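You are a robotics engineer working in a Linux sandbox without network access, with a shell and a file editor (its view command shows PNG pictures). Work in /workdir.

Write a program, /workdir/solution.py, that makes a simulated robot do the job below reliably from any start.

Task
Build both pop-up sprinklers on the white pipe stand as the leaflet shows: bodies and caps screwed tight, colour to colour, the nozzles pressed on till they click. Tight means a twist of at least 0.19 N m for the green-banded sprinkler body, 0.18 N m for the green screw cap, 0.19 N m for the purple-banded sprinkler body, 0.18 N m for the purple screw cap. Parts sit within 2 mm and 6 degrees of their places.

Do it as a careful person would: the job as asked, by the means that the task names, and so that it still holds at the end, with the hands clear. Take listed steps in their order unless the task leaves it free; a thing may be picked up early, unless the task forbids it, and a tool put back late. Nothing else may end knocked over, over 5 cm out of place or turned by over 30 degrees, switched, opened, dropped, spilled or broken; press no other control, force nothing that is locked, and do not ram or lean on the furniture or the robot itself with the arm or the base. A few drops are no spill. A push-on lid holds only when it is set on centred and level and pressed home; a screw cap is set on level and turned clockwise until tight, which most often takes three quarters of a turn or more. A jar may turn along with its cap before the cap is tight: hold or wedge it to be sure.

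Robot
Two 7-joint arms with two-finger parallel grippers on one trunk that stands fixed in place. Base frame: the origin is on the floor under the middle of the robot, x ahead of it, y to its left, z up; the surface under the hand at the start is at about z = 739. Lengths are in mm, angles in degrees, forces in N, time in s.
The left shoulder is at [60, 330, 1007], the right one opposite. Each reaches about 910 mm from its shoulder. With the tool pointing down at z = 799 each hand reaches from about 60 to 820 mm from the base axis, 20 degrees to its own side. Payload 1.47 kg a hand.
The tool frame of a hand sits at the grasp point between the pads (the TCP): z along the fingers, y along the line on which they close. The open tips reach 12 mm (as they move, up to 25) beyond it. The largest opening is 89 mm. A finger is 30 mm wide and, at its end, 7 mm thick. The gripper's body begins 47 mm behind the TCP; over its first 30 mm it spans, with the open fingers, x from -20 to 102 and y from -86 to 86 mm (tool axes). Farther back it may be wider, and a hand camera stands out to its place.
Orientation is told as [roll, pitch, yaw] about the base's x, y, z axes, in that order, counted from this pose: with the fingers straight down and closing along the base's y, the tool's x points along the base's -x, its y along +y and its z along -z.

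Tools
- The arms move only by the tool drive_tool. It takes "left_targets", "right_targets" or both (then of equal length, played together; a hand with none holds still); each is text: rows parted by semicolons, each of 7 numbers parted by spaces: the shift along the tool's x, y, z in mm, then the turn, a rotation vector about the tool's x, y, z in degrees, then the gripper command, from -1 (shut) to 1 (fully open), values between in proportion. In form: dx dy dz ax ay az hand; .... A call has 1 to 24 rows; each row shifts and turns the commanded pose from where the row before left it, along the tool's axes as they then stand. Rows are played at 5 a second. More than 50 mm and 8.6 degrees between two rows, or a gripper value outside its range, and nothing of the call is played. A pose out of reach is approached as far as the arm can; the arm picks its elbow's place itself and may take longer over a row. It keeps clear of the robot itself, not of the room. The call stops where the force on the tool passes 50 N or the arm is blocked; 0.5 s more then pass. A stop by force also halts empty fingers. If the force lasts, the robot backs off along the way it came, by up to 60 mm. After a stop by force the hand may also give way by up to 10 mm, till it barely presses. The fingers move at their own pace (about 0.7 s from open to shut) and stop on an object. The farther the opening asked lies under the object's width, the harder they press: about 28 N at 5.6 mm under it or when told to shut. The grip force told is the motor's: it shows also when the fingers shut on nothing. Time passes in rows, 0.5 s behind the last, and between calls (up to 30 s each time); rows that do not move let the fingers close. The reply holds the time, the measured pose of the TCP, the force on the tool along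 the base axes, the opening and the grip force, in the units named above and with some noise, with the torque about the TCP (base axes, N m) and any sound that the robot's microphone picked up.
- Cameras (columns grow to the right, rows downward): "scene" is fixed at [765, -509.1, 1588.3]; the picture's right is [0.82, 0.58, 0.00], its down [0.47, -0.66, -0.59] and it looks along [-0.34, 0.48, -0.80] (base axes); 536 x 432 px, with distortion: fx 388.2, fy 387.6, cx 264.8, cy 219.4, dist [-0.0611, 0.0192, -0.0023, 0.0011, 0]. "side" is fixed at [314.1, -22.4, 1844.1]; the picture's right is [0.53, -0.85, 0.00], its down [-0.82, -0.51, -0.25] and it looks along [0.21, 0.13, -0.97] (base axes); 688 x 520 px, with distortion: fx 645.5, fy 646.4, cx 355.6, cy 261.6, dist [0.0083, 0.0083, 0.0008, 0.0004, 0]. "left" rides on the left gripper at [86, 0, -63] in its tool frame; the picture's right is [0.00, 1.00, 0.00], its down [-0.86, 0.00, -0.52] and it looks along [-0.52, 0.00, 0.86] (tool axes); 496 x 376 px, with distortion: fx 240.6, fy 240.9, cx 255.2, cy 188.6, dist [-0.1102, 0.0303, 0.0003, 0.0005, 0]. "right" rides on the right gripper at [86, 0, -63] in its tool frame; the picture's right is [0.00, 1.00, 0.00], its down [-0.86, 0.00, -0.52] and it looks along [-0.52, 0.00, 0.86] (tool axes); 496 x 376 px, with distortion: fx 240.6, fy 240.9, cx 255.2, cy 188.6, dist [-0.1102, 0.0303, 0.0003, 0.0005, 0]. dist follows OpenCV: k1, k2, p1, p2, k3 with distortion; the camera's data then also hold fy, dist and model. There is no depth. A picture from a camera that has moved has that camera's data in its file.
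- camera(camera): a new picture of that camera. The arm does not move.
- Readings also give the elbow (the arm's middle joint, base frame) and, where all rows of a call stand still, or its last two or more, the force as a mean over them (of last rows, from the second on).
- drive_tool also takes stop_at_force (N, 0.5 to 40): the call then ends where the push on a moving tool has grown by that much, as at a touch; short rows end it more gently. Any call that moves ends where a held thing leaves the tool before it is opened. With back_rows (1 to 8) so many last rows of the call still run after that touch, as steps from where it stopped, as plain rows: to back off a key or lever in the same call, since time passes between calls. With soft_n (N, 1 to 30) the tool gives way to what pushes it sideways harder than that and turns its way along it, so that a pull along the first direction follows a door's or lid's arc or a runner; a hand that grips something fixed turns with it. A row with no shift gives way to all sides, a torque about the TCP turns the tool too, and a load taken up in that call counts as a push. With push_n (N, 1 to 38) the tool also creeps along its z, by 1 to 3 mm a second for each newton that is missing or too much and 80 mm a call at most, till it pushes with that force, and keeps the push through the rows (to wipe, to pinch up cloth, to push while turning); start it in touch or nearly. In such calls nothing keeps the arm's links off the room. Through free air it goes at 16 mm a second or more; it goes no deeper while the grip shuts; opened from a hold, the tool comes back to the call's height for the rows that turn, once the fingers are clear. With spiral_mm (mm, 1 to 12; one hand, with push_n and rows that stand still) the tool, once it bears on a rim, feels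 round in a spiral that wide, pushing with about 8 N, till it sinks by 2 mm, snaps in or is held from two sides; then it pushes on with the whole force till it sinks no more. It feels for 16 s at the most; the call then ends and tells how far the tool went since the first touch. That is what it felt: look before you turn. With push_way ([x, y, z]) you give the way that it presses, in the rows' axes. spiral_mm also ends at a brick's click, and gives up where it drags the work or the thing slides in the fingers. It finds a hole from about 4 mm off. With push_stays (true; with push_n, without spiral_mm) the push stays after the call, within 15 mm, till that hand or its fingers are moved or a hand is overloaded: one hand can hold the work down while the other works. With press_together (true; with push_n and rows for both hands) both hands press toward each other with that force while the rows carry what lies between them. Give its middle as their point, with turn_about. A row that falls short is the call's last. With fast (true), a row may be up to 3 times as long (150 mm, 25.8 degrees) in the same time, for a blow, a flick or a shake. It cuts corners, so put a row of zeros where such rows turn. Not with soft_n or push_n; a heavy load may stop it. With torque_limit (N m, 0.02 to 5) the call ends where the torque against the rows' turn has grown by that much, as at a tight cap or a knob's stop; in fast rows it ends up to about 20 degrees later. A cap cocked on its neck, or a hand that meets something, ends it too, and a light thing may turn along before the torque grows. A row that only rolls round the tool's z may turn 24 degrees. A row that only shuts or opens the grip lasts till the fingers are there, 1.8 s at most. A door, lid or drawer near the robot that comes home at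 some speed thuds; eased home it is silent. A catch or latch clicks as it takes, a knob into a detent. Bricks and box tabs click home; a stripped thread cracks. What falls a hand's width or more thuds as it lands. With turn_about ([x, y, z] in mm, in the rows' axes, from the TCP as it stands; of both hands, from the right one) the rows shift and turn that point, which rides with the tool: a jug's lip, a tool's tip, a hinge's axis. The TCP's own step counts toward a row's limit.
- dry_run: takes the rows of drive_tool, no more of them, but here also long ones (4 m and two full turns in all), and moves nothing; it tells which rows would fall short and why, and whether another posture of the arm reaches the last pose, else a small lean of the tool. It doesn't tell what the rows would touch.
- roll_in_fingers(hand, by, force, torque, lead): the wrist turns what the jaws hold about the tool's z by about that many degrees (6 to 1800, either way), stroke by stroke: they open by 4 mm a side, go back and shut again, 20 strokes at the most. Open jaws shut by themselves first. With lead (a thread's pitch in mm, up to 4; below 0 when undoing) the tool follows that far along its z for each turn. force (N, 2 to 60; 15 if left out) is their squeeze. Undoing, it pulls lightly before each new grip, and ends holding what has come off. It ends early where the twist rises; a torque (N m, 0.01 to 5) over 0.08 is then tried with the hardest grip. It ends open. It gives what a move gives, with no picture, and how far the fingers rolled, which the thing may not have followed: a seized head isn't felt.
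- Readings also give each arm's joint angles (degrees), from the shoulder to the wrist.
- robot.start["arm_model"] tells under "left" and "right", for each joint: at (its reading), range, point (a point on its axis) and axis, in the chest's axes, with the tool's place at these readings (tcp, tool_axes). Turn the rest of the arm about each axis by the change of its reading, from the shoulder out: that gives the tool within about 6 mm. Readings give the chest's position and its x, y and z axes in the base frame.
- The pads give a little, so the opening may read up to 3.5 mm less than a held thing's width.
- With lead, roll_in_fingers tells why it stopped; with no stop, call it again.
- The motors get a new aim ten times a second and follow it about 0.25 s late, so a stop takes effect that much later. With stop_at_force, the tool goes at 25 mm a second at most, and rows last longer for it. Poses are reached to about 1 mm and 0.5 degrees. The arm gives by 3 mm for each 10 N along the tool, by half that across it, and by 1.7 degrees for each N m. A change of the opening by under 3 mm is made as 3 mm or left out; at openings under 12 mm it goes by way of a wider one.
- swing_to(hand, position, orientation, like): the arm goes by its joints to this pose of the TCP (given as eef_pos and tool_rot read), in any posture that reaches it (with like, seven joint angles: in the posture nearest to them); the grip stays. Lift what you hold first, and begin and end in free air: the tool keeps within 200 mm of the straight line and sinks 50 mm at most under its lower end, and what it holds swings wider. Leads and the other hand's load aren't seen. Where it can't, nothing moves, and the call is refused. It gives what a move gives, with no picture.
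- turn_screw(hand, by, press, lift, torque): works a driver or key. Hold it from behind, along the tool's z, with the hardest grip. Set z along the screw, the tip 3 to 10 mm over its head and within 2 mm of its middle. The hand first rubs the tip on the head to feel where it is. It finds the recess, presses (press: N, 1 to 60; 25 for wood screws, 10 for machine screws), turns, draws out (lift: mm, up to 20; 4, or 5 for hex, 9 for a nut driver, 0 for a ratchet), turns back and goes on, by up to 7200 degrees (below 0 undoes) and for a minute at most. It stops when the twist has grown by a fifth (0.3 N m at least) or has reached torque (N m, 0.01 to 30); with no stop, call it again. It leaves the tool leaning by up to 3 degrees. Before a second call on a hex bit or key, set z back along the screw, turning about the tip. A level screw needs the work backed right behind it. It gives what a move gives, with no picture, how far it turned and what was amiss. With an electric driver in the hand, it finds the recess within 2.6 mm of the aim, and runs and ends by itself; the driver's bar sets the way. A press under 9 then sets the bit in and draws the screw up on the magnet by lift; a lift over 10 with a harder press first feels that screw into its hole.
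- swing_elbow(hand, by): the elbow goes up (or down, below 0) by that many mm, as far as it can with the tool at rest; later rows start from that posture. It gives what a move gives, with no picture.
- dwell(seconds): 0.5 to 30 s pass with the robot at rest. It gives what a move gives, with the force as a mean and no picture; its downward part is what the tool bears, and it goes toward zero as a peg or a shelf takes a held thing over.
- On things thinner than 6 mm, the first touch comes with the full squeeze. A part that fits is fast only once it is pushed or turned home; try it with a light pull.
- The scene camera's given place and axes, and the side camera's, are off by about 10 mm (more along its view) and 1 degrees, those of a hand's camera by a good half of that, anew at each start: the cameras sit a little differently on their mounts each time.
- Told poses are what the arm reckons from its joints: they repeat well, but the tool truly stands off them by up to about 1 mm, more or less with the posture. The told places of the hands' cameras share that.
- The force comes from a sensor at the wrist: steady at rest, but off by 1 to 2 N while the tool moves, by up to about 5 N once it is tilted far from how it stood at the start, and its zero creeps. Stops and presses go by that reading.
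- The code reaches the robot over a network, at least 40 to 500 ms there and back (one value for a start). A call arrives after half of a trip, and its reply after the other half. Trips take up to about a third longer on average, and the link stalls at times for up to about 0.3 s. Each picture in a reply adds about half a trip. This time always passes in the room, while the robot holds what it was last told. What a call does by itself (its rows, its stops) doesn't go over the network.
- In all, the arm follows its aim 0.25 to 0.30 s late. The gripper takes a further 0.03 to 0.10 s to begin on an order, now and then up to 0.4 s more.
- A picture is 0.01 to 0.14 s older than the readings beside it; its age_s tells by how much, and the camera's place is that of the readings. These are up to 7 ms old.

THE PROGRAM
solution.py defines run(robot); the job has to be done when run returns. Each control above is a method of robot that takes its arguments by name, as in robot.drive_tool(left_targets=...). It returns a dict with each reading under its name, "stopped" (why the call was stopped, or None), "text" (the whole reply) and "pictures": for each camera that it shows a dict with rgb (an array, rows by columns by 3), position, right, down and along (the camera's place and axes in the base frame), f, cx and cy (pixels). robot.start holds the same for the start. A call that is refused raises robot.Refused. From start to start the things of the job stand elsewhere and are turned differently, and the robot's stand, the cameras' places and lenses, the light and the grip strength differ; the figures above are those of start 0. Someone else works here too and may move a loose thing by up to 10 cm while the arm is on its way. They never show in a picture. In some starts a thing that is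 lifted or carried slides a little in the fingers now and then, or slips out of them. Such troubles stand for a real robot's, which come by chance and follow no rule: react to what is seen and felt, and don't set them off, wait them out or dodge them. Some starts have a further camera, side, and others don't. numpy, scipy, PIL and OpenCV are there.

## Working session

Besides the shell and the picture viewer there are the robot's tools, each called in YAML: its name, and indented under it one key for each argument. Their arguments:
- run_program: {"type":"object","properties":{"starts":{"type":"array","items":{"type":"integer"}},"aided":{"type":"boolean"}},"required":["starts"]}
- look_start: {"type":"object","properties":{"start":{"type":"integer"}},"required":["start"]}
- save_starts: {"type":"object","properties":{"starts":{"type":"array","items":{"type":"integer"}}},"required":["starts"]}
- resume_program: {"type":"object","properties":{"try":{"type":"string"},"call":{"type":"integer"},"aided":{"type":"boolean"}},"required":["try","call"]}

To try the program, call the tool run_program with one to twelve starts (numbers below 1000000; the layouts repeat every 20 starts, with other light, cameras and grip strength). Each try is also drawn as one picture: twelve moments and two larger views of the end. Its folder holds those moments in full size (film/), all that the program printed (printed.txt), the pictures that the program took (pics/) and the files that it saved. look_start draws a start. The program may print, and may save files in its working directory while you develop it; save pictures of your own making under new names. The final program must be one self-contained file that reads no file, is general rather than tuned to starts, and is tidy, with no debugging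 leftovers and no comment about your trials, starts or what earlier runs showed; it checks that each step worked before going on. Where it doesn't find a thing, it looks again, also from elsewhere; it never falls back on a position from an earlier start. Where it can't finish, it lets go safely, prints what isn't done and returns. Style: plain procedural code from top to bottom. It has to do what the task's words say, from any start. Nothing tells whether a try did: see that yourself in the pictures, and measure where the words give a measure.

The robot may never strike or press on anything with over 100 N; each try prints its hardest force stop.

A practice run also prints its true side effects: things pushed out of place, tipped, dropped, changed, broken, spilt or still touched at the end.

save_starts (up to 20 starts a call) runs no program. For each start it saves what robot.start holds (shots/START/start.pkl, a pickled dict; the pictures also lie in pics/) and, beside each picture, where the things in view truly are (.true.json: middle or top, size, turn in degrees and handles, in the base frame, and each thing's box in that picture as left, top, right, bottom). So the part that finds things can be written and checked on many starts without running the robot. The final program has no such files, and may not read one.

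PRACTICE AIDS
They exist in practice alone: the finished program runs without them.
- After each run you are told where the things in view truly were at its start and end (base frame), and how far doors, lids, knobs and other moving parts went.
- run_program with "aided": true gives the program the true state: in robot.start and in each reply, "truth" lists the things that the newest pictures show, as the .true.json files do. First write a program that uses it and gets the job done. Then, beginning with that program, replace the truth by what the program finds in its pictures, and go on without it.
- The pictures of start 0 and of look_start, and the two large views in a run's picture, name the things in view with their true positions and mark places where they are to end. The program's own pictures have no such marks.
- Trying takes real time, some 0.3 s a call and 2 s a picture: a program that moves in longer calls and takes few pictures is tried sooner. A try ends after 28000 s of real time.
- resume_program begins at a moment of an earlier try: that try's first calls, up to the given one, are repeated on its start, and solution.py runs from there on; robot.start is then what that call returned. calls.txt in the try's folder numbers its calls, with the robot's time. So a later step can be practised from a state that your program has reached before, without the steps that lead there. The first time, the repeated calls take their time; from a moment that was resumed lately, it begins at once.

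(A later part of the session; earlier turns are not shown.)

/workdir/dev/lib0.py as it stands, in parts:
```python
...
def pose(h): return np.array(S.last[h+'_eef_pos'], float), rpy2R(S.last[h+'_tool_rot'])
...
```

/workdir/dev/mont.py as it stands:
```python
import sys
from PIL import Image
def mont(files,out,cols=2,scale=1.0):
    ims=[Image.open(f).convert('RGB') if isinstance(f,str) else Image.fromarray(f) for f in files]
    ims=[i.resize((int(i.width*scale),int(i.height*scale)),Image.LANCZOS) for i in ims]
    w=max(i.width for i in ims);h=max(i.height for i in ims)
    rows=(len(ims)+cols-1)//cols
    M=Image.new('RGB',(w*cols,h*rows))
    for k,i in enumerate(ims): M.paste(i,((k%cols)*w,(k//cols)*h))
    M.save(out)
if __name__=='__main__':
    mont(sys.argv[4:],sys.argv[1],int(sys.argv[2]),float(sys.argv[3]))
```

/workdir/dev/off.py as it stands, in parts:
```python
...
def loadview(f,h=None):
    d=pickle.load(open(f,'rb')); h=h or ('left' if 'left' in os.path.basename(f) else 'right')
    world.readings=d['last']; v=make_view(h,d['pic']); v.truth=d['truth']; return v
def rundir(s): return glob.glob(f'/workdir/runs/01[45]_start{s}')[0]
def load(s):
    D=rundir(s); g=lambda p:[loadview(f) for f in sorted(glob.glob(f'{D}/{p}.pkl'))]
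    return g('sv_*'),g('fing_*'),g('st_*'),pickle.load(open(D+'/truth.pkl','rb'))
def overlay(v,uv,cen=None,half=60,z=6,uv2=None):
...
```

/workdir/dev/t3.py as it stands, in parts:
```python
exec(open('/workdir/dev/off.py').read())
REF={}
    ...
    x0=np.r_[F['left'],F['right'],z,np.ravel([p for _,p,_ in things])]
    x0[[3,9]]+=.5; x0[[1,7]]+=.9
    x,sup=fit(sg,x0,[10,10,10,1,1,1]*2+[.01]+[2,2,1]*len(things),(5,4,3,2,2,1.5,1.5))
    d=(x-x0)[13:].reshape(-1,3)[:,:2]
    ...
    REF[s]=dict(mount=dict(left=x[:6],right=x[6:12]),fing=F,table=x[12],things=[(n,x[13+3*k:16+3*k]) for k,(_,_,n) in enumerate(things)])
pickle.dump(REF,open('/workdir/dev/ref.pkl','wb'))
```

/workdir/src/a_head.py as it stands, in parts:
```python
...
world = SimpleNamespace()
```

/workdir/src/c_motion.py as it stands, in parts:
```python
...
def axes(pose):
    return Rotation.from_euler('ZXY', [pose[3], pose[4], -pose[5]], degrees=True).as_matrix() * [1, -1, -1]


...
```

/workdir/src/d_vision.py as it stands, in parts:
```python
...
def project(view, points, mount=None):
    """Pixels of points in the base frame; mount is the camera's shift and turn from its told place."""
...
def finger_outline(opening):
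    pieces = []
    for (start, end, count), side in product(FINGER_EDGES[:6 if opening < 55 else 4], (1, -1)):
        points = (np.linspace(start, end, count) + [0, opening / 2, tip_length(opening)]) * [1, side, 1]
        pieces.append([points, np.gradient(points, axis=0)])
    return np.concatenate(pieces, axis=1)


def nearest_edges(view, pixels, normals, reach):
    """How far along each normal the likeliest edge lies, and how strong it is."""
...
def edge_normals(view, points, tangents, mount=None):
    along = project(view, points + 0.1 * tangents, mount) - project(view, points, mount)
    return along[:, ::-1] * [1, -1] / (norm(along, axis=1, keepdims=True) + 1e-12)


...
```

```bash
cd /workdir; python3 - <<'EOF'
s=open('dev/off.py').read()
s=s.replace("v.truth=d['truth']; return v","""v.truth=d['truth']
    R=v.turn@Rotation.from_euler('zyx',[90,-31.13,0],degrees=True).as_matrix().T
    v.pose=np.r_[v.place-R@dict(left=[87,.33,-62.85],right=[85.5,0,-62.35])[h],Rotation.from_matrix(R*[1,-1,-1]).as_euler('ZXY',degrees=True)*[1,1,-1]]
    return v""")
open('dev/off.py','w').write(s)
s=open('dev/t3.py').read()
s=s.replace("    x0[[3,9]]+=.5; x0[[1,7]]+=.9\n","    x0[[3,9]]+=.35; x0[[1,7]]+=.6\n")
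open('dev/t3.py','w').write(s)
EOF
OMP_NUM_THREADS=1 python3 dev/t3.py | cut -c1-190
cat > dev/t5.py <<'EOF'
exec(open('/workdir/dev/off.py').read())
REF=pickle.load(open('dev/ref.pkl','rb')); M={}; ims=[]
for s in range(20,40):
    sv,fg,st,T=load(s); world.mount=REF[s]['mount']
    for v in [sv[1],sv[5]]+fg:
        X,Tn=finger_outline(v.opening)@axes(v.pose).T; X=X+v.pose[:3]; u=project(v,X); n=edge_normals(v,X,Tn)
        m,g=nearest_edges(v,u,n,2.5); m[g<6]=np.nan; M.setdefault(v.opening>50,[]).append(m)
        if s==31 and v.hand=='left': ims.append(overlay(v,u,(248,280),190,2.5)[300:720])
for k in M:
    a=np.nanmedian(M[k],0); i=0
    for (s,e,c),side in product(FINGER_EDGES[:4 if k else 6],(1,-1)): print(k,s,side,a[i:i+c].round(1)); i+=c
mont(ims,'v/a.png',1,1)
EOF
python3 dev/t5.py
```

```text
0.94 0.98 20 dL [ 0.19  0.99  0.01  0.52  0.04 -0.13] dR [ 0.08  2.4  -0.21  0.56  0.02 -0.06] z 0.0 xy [-0.08 -0.31] [0.39 0.32] sup 0.88 4
1.0 1.0 21 dL [ 0.49  0.03 -1.11  0.19 -0.12 -0.03] dR [ 0.52  0.6   0.11  0.37 -0.03 -0.14] z 0.0 xy [0.3  0.14] [0.55 0.39] sup 0.78 3
0.92 0.98 22 dL [-0.86  0.66 -0.52  0.36  0.37 -0.17] dR [-0.11  1.14  0.3   0.7   0.1  -0.12] z 0.0 xy [-0.02  0.85] [0.44 0.34] sup 0.84 4
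0.93 0.98 23 dL [-0.32  0.36  0.04  0.28  0.19 -0.07] dR [-0.15  0.73 -0.19  0.3   0.17 -0.02] z 0.0 xy [ 0.54 -0.04] [0.5  0.35] sup 0.81 4
0.95 1.0 24 dL [ 0.49  0.41 -0.53  0.29 -0.1  -0.08] dR [ 1.05  1.17 -0.1   0.68  0.08 -0.04] z 0.0 xy [0.04 0.11] [0.45 0.4 ] sup 0.8 4
1.0 0.98 25 dL [ 0.25  0.24  1.37  0.44 -0.1  -0.02] dR [ 0.52  0.92  0.69  0.57 -0.07 -0.03] z 0.0 xy [0.57 0.69] [0.38 0.34] sup 0.82 4
0.86 0.97 26 dL [ 0.21 -0.33  0.5   0.02  0.17 -0.07] dR [ 0.26  0.44  0.78  0.17 -0.01 -0.07] z 0.0 xy [-0.26 -0.3 ] [0.38 0.65] sup 0.81 3
1.0 0.97 27 dL [-0.2   1.09 -0.05  0.81  0.09 -0.02] dR [-0.12  0.64 -0.12  0.2   0.13 -0.09] z 0.0 xy [0.05 0.2 ] [0.33 0.38] sup 0.8 4
0.96 0.98 28 dL [ 0.52  0.2  -0.08  0.3  -0.15  0.18] dR [-0.08  0.97 -0.19  0.56  0.17 -0.08] z -0.0 xy [0.55 0.1 ] [0.41 0.44] sup 0.82 3
0.96 0.99 29 dL [ 0.17  0.26  0.21  0.28 -0.01  0.01] dR [ 0.13  0.08  0.3   0.35  0.03 -0.11] z 0.0 xy [ 0.59 -0.45] [0.29 0.38] sup 0.82 4
1.0 0.97 30 dL [-0.11  0.85  0.46  0.32 -0.06 -0.03] dR [-0.44 -0.25  0.33  0.01  0.24 -0.16] z 0.0 xy [-0.02  0.23] [0.49 0.23] sup 0.83 4
0.99 0.98 31 dL [-0.    1.2  -0.38  0.76  0.07 -0.02] dR [ 0.54 -0.27 -0.54  0.03  0.09  0.09] z 0.0 xy [0.19 0.61] [0.41 0.3 ] sup 0.81 4
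0.98 0.98 32 dL [ 0.4   0.16  0.71  0.42 -0.12 -0.02] dR [ 0.42  0.07  0.66  0.22 -0.02 -0.08] z 0.0 xy [ 0.02 -0.11] [0.29 0.23] sup 0.84 3
0.98 1.0 33 dL [ 0.64  6.37  0.81  0.59 -0.06 -0.03] dR [ 0.98  1.03 -0.74  0.47 -0.16  0.  ] z 0.0 xy [-0.07 -0.44] [0.39 0.53] sup 0.83 3
0.97 0.97 34 dL [ 0.19  1.11  0.2   0.57 -0.02  0.01] dR [ 0.35  0.92 -0.54  0.53 -0.    0.05] z 0.0 xy [ 0.78 -0.23] [0.38 0.31] sup 0.8 4
0.96 0.96 35 dL [ 0.16  2.14 -0.77  0.91  0.11 -0.15] dR [-0.65  0.23  0.26  0.03  0.05 -0.16] z -0.0 xy [-0.44 -0.06] [0.54 1.01] sup 0.79 3
0.94 0.99 36 dL [-0.21 -0.18  0.48 -0.08  0.15  0.03] dR [-0.14  0.97  0.64  0.49  0.12 -0.04] z 0.0 xy [ 0.09 -0.29] [0.27 0.3 ] sup 0.8 3
0.96 0.88 37 dL [-0.33  0.71 -0.6   0.29  0.09  0.08] dR [ 0.09 -0.62  0.98 -0.47  0.03  0.06] z 0.0 xy [-0.13  0.49] [0.27 0.27] sup 0.79 4
0.99 0.97 38 dL [ 0.33 -0.04  0.61  0.06 -0.09 -0.02] dR [-0.21  0.41  0.07  0.42  0.14 -0.08] z 0.0 xy [0.38 0.26] [0.3  0.37] sup 0.84 3
0.99 1.0 39 dL [ 0.01  1.95 -2.81  0.57 -0.09  0.33] dR [ 0.45  0.59  0.73  0.35 -0.01 -0.11] z -0.0 xy [0.03 0.77] [0.26 0.66] sup 0.78 4
True (13, 2.5, 1) 1 [-0.4 -0.1  0.2  0.3  0.3]
True (13, 2.5, 1) -1 [ 0.1 -0.1 -0.1 -0.2 -0.2]
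True (16.24, 6.8, -4) 1 [0.3 0.4 0.3 0.3 0.4 0.5 0.4 0.3]
True (16.24, 6.8, -4) -1 [0.7 0.7 0.7 0.7 0.7 0.7 0.8 0.7]
True (9, 0, -1.43) 1 [-0.1 -0.1 -0.1 -0.2 -0.1 -0.2 -0.2 -0.1 -0.  -0. ]
True (9, 0, -1.43) -1 [0.9 0.9 0.9 0.9 0.9 1.  0.9 0.8 0.8 0.9]
True (-14.08, 0, -7) 1 [0.2 0.2 0.2 0.3 0.2 0.2 0.3 0.3 0.2 0.3 0.2 0.2 0.3 0.3]
True (-14.08, 0, -7) -1 [0.7 0.6 0.6 0.7 0.7 0.7 0.7 0.7 0.8 0.8 0.8 0.8 0.8 1. ]
False (13, 2.5, 1) 1 [0.1 0.5 0.6 0.5 0.5]
False (13, 2.5, 1) -1 [-0.5 -0.6 -0.6 -0.6 -0.6]
False (16.24, 6.8, -4) 1 [0.6 0.6 0.6 0.6 0.6 0.7 0.7 0.7]
False (16.24, 6.8, -4) -1 [0.3 0.3 0.3 0.3 0.3 0.3 0.3 0.3]
False (9, 0, -1.43) 1 [0.6 0.5 0.6 0.5 0.5 0.5 0.3 0.4 0.4 0.4]
False (9, 0, -1.43) -1 [0.3 0.4 0.3 0.4 0.3 0.3 0.3 0.3 0.4 0.4]
False (-14.08, 0, -7) 1 [0.3 0.4 0.5 0.4 0.5 0.5 0.4 0.4 0.5 0.4 0.3 0.3 0.4 0.5]
False (-14.08, 0, -7) -1 [0.3 0.3 0.4 0.4 0.4 0.4 0.5 0.5 0.5 0.6 0.6 0.5 0.4 0.2]
False (7, 8.8, -10.38) 1 [0.8 0.3 0.1]
False (7, 8.8, -10.38) -1 [-0.5 -0.2 -0.1]
False (8.06, 13.85, -18) 1 [0.6 0.6 0.6 0.7 0.7 0.7 0.7 0.7 0.8 0.7]
False (8.06, 13.85, -18) -1 [0.4 0.4 0.4 0.4 0.4 0.4 0.4 0.4 0.5 0.4]
```

View /workdir/v/a.png

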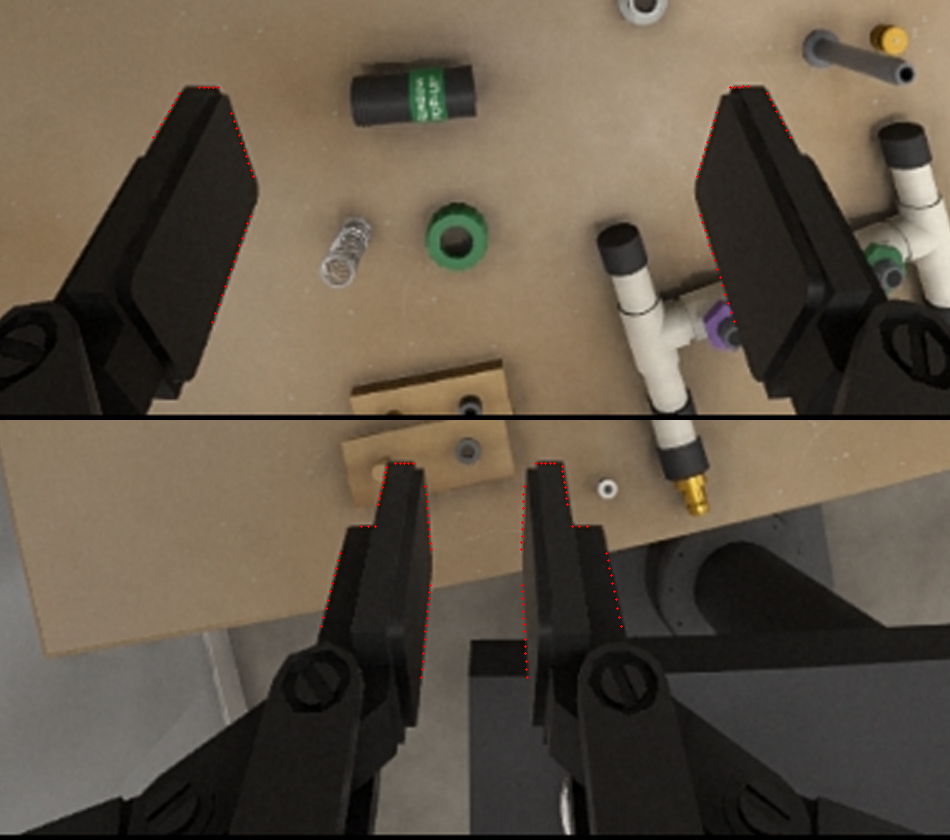

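```bash
cd /workdir; ls . src dev runs; cat src/a_head.py src/b_model.py src/c_motion.py
```

```text
.:
dev
pics
runs
shots
solution.py
src
start0
v

dev:
c1.py
c2.py
c3.py
c4.py
crop.py
d1.py
e1.py
e2.py
e3.py
e4.py
e5.py
e6.py
e7.py
e8.py
e9.py
f1.py
f2.py
kin.py
lib0.py
man0.py
mont.py
off.py
par0.pkl
par1.pkl
par2.pkl
ref.pkl
show.py
t1.py
t2.py
t3.py
t4.py
t5.py
vis0.py

runs:
002_start1
003_start0
004_start0
005_start0
006_start0
007_start0
008_start0
009_start0
010_start0
011_start0
012_start0
013_start0
014_start20
014_start21
014_start22
014_start23
014_start24
014_start25
014_start26
014_start27
015_start28
015_start29
015_start30
015_start31
015_start32
015_start33
015_start34
015_start35
015_start36
015_start37
015_start38
015_start39

src:
a_head.py
b_model.py
c_motion.py
d_vision.py
"""Builds the two pop-up sprinklers on the pipe stand.

Lengths are in mm, angles in degrees, forces in N and torques in N m.  A hand's pose is the
vector [x, y, z, yaw, lean, tilt]: yaw is where its camera side points, tilt lifts that side,
and lean tips the line on which the fingers close.  A part's pose is its foot and its axis.
"""
from itertools import product
from types import SimpleNamespace

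import cv2
import numpy as np
from numpy.linalg import norm
from scipy import ndimage
from scipy.optimize import least_squares
from scipy.spatial.transform import Rotation

HANDS = ('left', 'right')
SIDE = {'left': 1, 'right': -1}
SHOULDER = {hand: np.array([60., 330. * SIDE[hand], 1007.]) for hand in HANDS}
WIDE_OPEN = 88.7
UP = np.array([0., 0., 1.])

world = SimpleNamespace()


# ---------------------------------------------------------------- the kit

# Every part is a stack of tubes: (outer radius, bore radius, from, to, colour).
def body_tubes(length, colour):
    return [(18.4, 10, 0, 18, 'dark'), (18.4, 0, 18, 42, colour), (18.4, 16, 42, length, 'dark')]


def stem_tubes(length):
    return [(15, 0, 1, 3, 'grey'), (8.3, 0, 3, length - 7, 'grey'), (7, 4.8, length - 7, length, 'grey')]


def spring_tubes(length):
    return [(11.2, 9.4, 0, 1, 'wire'), (11.2, 0, 1, length - 1, 'wire'), (11.2, 9.4, length - 1, length, 'wire')]


def cap_tubes(colour):
    return [(22.75, 19, 0.5, 15.8, colour), (21.06, 12.53, 17.9, 18, colour)]


def nozzle_tubes(colour):
    return [(10.45, 7.3, 0, 15.6, colour), (9.5, 2.25, 16.9, 17, colour)]


SEAL_TUBES = [(15.5, 8.9, 0, 6, 'light'), (18, 0, 6, 8, 'light'), (12, 8.9, 8, 14, 'light')]
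FILTER_TUBES = [(4.3, 0, 2, 20.5, 'grey'), (6.7, 3.15, 20.5, 22, 'light')]

# The stand as rods (foot, axis, tubes) about the middle between its posts.
POSTS = {'green': -60., 'purple': 60.}
CROSS_PIPE = [(16, 0, -82, -58, 'dark'), (13.4, 0, -58, -26, 'light'), (16.3, 0, -26, 26, 'light'),
              (13.4, 0, 26, 58, 'light'), (16, 0, 58, 82, 'dark')]
MAIN_PIPE = [(16.3, 0, -86, -36, 'light'), (13.4, 0, -36, 36, 'light'), (16.3, 0, 36, 86, 'light')]
PIPES = [((0, 0, 17), (1, 0, 0), MAIN_PIPE), ((-115, 0, 17), (0, 1, 0), CROSS_PIPE),
         ((115, 0, 17), (0, 1, 0), CROSS_PIPE + [(7.5, 0, 82, 112, 'yellow')])]


def post_tubes(colour):
    return [(17, 0, 34, 42, colour), (9.86, 0, 42, 50.8, 'grey'), (8, 6.08, 52.9, 53, 'grey')]


# Edges of a finger that its camera sees, from the pad's face and the tip: start, end, sample count.
FINGER_EDGES = [((13, 2.5, 1), (13, 6, 1), 5), ((16.24, 6.8, -4), (16.24, 6.8, -14), 8),
                ((9, 0, -1.43), (-9, 0, -1.43), 10), ((-14.08, 0, -7), (-14.08, 0, -28), 14),
                ((7, 8.8, -10.38), (7, 11.5, -10.38), 3), ((8.06, 13.85, -18), (8.06, 13.85, -33), 10)]


# ---------------------------------------------------------------- reach and clearance

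def wrap(angle):
    return (angle + 180) % 360 - 180


def heading(vector):
    return np.degrees(np.arctan2(vector[1], vector[0]))


def spin(axis, angle):
    """Rotation matrices about the x, y or z axis."""
    return Rotation.from_rotvec(np.multiply.outer(np.radians(angle), np.eye(3)['xyz'.index(axis)])).as_matrix()


def axes(pose):
    return Rotation.from_euler('ZXY', [pose[3], pose[4], -pose[5]], degrees=True).as_matrix() * [1, -1, -1]


def shifted(pose, shift):
    return pose + np.r_[shift, 0, 0, 0]


def reading(hand, name):
    return np.array(world.readings[f'{hand}_{name}'], float)


def hand_pose(hand):
    told = Rotation.from_euler('xyz', reading(hand, 'tool_rot'), degrees=True).as_matrix()
    angles = Rotation.from_matrix(told * [-1, -1, 1]).as_euler('ZXY', degrees=True)
    return np.r_[reading(hand, 'eef_pos'), angles * [1, 1, -1]]


def to_polar(hand, pose):
    """A pose as the shoulder sees it: distance, bearing, height, yaw from that bearing, lean, tilt."""
    away = pose[:2] - SHOULDER[hand][:2]
    return np.r_[norm(away), heading(away), pose[2], wrap(pose[3] - heading(away)), pose[4:]]


def from_polar(hand, polar):
    place = SHOULDER[hand] + polar[0] * spin('z', polar[1])[:, 0]
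    return np.r_[place[:2], polar[2], polar[1] + polar[3], polar[4:]]


def posture(hand, pose):
    """Joint angles with the elbow up and no joint near its limit, or None if there are none."""
    roll = to_polar(hand, pose)[3]
    q7 = np.tile(np.arange(-72, 73, 3.) - roll, 2)
    branch = np.repeat([1, -1], len(q7) // 2)
    wrist = (axes(pose) * [-1, -1, 1]) @ spin('z', -q7)
    span = pose[:3] - wrist @ [-76, 0, 246.8] - SHOULDER[hand]
    bend = ((span ** 2).sum(1) - 297.67 ** 2 - 351.16 ** 2) / (2 * 297.67 * 351.16)
    q4 = 22.91 + np.degrees(np.arccos(np.clip(bend, -1, 1)))
    in_forearm = spin('y', -q4) @ [52.5, 0, 293] + [-77.5, 0, 342.5]
    in_wrist = np.einsum('nij,ni->nj', wrist, span)
    flex = in_forearm[:, 2] / np.hypot(in_wrist[:, 0], in_wrist[:, 2])
    q6 = wrap(heading([in_wrist[:, 2], -in_wrist[:, 0]]) + branch * np.degrees(np.arccos(np.clip(flex, -1, 1))))
    forearm = wrist @ spin('y', -q6)
    q5 = wrap(180 * (in_forearm[:, 0] < 0) - heading(np.einsum('nij,ni->jn', forearm, span)))
    upper = forearm @ spin('z', -q5) @ spin('y', -q4)
    sign = np.where(upper[:, 2, 0] <= 0, 1, -1)
    q2 = sign * np.degrees(np.arccos(np.clip(upper[:, 2, 2], -1, 1)))
    joints = np.c_[heading(sign * upper[:, :2, 2].T), q2, heading(sign * upper[:, 2, :2].T * [[-1], [1]]), q4, q5, q6, q7]
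    elbow_drop = abs(upper[:, 2, 1])
    fine = ((abs(flex) < 1) & (elbow_drop < 0.5) & (q4 > 36) & (q4 < 166)
            & (abs(q5) < 110) & (q6 > -60) & (q6 < 165) & (abs(q7) < 163))
    if abs(roll) > 166 or not fine.any():
        return None
    best = joints[fine][np.argmin((elbow_drop + abs(q5) / 300)[fine])]
    best[::2] *= -SIDE[hand]
    return best


def tip_length(opening):
    """How far the finger tips reach beyond the TCP."""
    return np.sqrt(55 ** 2 - (opening / 2 - 8.9) ** 2) - 30.04


def hand_boxes(opening):
    """Low and high corners of boxes around one half of the hand, in its own axes, finger first."""
    pad, tip = opening / 2, tip_length(opening)
    return np.array([[[-15, pad, tip - 12], [16.5, pad + 7.5, tip + 1]],
                     [[-15, pad, tip - 58], [16.5, pad + 15, tip - 10]],
                     [[-20, 0, -80], [20, pad + 42, tip - 57]],
                     [[-40, 0, -175], [40, 66, -74]],
                     [[20, 0, -110], [103, 22, -47]],
                     [[-55, 0, -300], [55, 55, -175]]])


def ground_gaps(pose, opening):
    """Height of each of the hand's boxes over the table."""
    rise = axes(pose)[2]
    rise[1] = -abs(rise[1])
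    return pose[2] + (hand_boxes(opening) * rise).min(1).sum(1) - world.table


def clearance(pose, opening, obstacles, load=None):
    """Least distance from the hand, and from the part that it carries, to the obstacle points."""
    local = (obstacles - pose[:3]) @ axes(pose)
    local = local[(abs(local - [0, 0, -90]) < [170, 140, 260]).all(1)]
    boxes = hand_boxes(opening)
    folded = np.c_[local[:, 0], abs(local[:, 1]), local[:, 2]][:, None]
    beyond = np.maximum(boxes[:, 0] - folded, folded - boxes[:, 1])
    gap = (norm(np.maximum(beyond, 0), axis=2) + np.minimum(beyond.max(2), 0)).min(initial=40)
    if load is not None:
        along = (local - load.foot) @ load.axis
        aside = norm(np.cross(local - load.foot, load.axis), axis=1) - load.kind.radius
        past = np.maximum(-along, along - load.kind.length)
        gap = np.hypot(np.maximum(aside, 0), np.maximum(past, 0)).min(initial=gap)
    return min(gap, ground_gaps(pose, opening)[2:].min())


# ---------------------------------------------------------------- moving

def drive(hand, poses, **options):
    """Plays one row for each step from pose to pose; the first pose is where the hand stands."""
    command = np.clip(2 * world.opening[hand] / WIDE_OPEN - 1, -1, 1)
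    rows = []
    for before, after in zip(poses, poses[1:]):
        turn = Rotation.from_matrix(axes(before).T @ axes(after)).as_rotvec(degrees=True)
        row = np.r_[(after - before)[:3] @ axes(before), turn, command]
        rows.append(' '.join(f'{value:.3f}' for value in row))
    for first in range(0, len(rows), 24):
        reply = world.robot.drive_tool(**{f'{hand}_targets': ';'.join(rows[first:first + 24])}, **options)
        world.readings.update(reply)
        if reply['stopped']:
            break
    return reply


def move(hand, goal, step=30, **options):
    """Goes to a near pose in a straight line."""
    start = hand_pose(hand)
    change = np.r_[goal[:3] - start[:3], wrap(goal[3:] - start[3:])]
    count = int(max(norm(change[:3]) / step, abs(change[3:]).sum() / 8)) + 1
    return drive(hand, np.linspace(start, start + change, count + 1), **options)


def settle(hand, goal, tolerance=0.35):
    """Goes to a near pose and takes out what the arm misses it by."""
    move(hand, goal, 15)
    for _ in range(8):
        here = hand_pose(hand)
        miss = (goal - here)[:3]
        if norm(miss * [1, 1, 0.4]) < tolerance:
            break
        move(hand, shifted(here, 0.6 * miss))
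    return norm((goal - hand_pose(hand))[:3]) < 3


def grip(hand, opening):
    world.opening[hand] = opening
    drive(hand, [hand_pose(hand)] * 2)
    return float(reading(hand, 'gripper_width'))


def sweep(hand, start, end):
    """Poses, a row apart, that lead round the shoulder from one polar pose to another."""
    change = abs(end - start)
    way = norm([change[0], np.radians(change[1]) * max(start[0], end[0]), change[2]])
    turn = abs((end - start)[[1, 3]].sum()) + change[4:].sum()
    return [from_polar(hand, polar) for polar in np.linspace(start, end, int(max(way / 35, turn / 8.3)) + 2)]


def raised(hand, polar, height, level):
    """That polar pose lifted to a height, pointing down if asked, and drawn in as far as the reach needs."""
    polar = np.r_[polar[:2], max(polar[2], height), polar[3], polar[4:] * (not level)]
    for distance in np.linspace(polar[0], 470, 12):
        polar[0] = distance
        if posture(hand, from_polar(hand, polar)) is not None:
            break
    return polar


def route(hand, goal, load):
    """The legs of the lowest way up, across and down that keeps clear of everything known."""
    obstacles, opening = obstacle_points(), float(reading(hand, 'gripper_width'))
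    start, end = to_polar(hand, hand_pose(hand)), to_polar(hand, goal)
    options = []
    for height in world.table + np.arange(110 + (load.kind.length if load else 0), 420, 30):
        corners = [start, raised(hand, start, height, False), raised(hand, start, height, True),
                   raised(hand, end, height, True), raised(hand, end, height, False), end]
        legs = [sweep(hand, *pair) for pair in zip(corners, corners[1:])]
        spare = min(clearance(pose, opening, obstacles, load) - margin
                    for leg, margin in zip(legs[1:4], (20, 30, 20)) for pose in leg)
        options.append((spare, legs))
        if spare >= 0:
            break
    return [leg for leg in max(options, key=lambda option: option[0])[1] if norm(leg[-1] - leg[0]) > 2]


def swing(hand, goal):
    """Goes to a pose in free air by the joints, which also brings the arm into its usual posture."""
    angles = Rotation.from_matrix(axes(goal) * [-1, 1, -1]).as_euler('xyz', degrees=True)
    joints = posture(hand, goal)
    if joints is None:
        return False
    try:
        world.readings.update(world.robot.swing_to(hand=hand, position=goal[:3].tolist(),
                                                   orientation=angles.tolist(), like=joints.tolist()))
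    except world.robot.Refused:
        return False
    return arrived(hand, goal)


def arrived(hand, goal):
    miss = hand_pose(hand) - goal
    return norm(miss[:3]) < 8 and norm(wrap(miss[3:])) < 4


def travel(hand, goal, load=None):
    """Takes the hand to any pose, after the other one has gone aside."""
    other = HANDS[hand == 'left']
    if SIDE[other] * hand_pose(other)[1] < 520 and SIDE[hand] * goal[1] < 520:
        park(other)
    for leg in route(hand, goal, load):
        drive(hand, sweep(hand, to_polar(hand, hand_pose(hand)), to_polar(hand, leg[-1])))
        if not arrived(hand, leg[-1]):
            log('FELL SHORT', hand, leg[-1].round(), hand_pose(hand).round(), reading(hand, 'joint angles'), world.readings['stopped'])  #DEV
            if not swing(hand, leg[-1]):
                return False
    return True


def park(hand):
    travel(hand, np.array([380, 560 * SIDE[hand], world.table + 310, 35 * SIDE[hand], 0, 0]))
```

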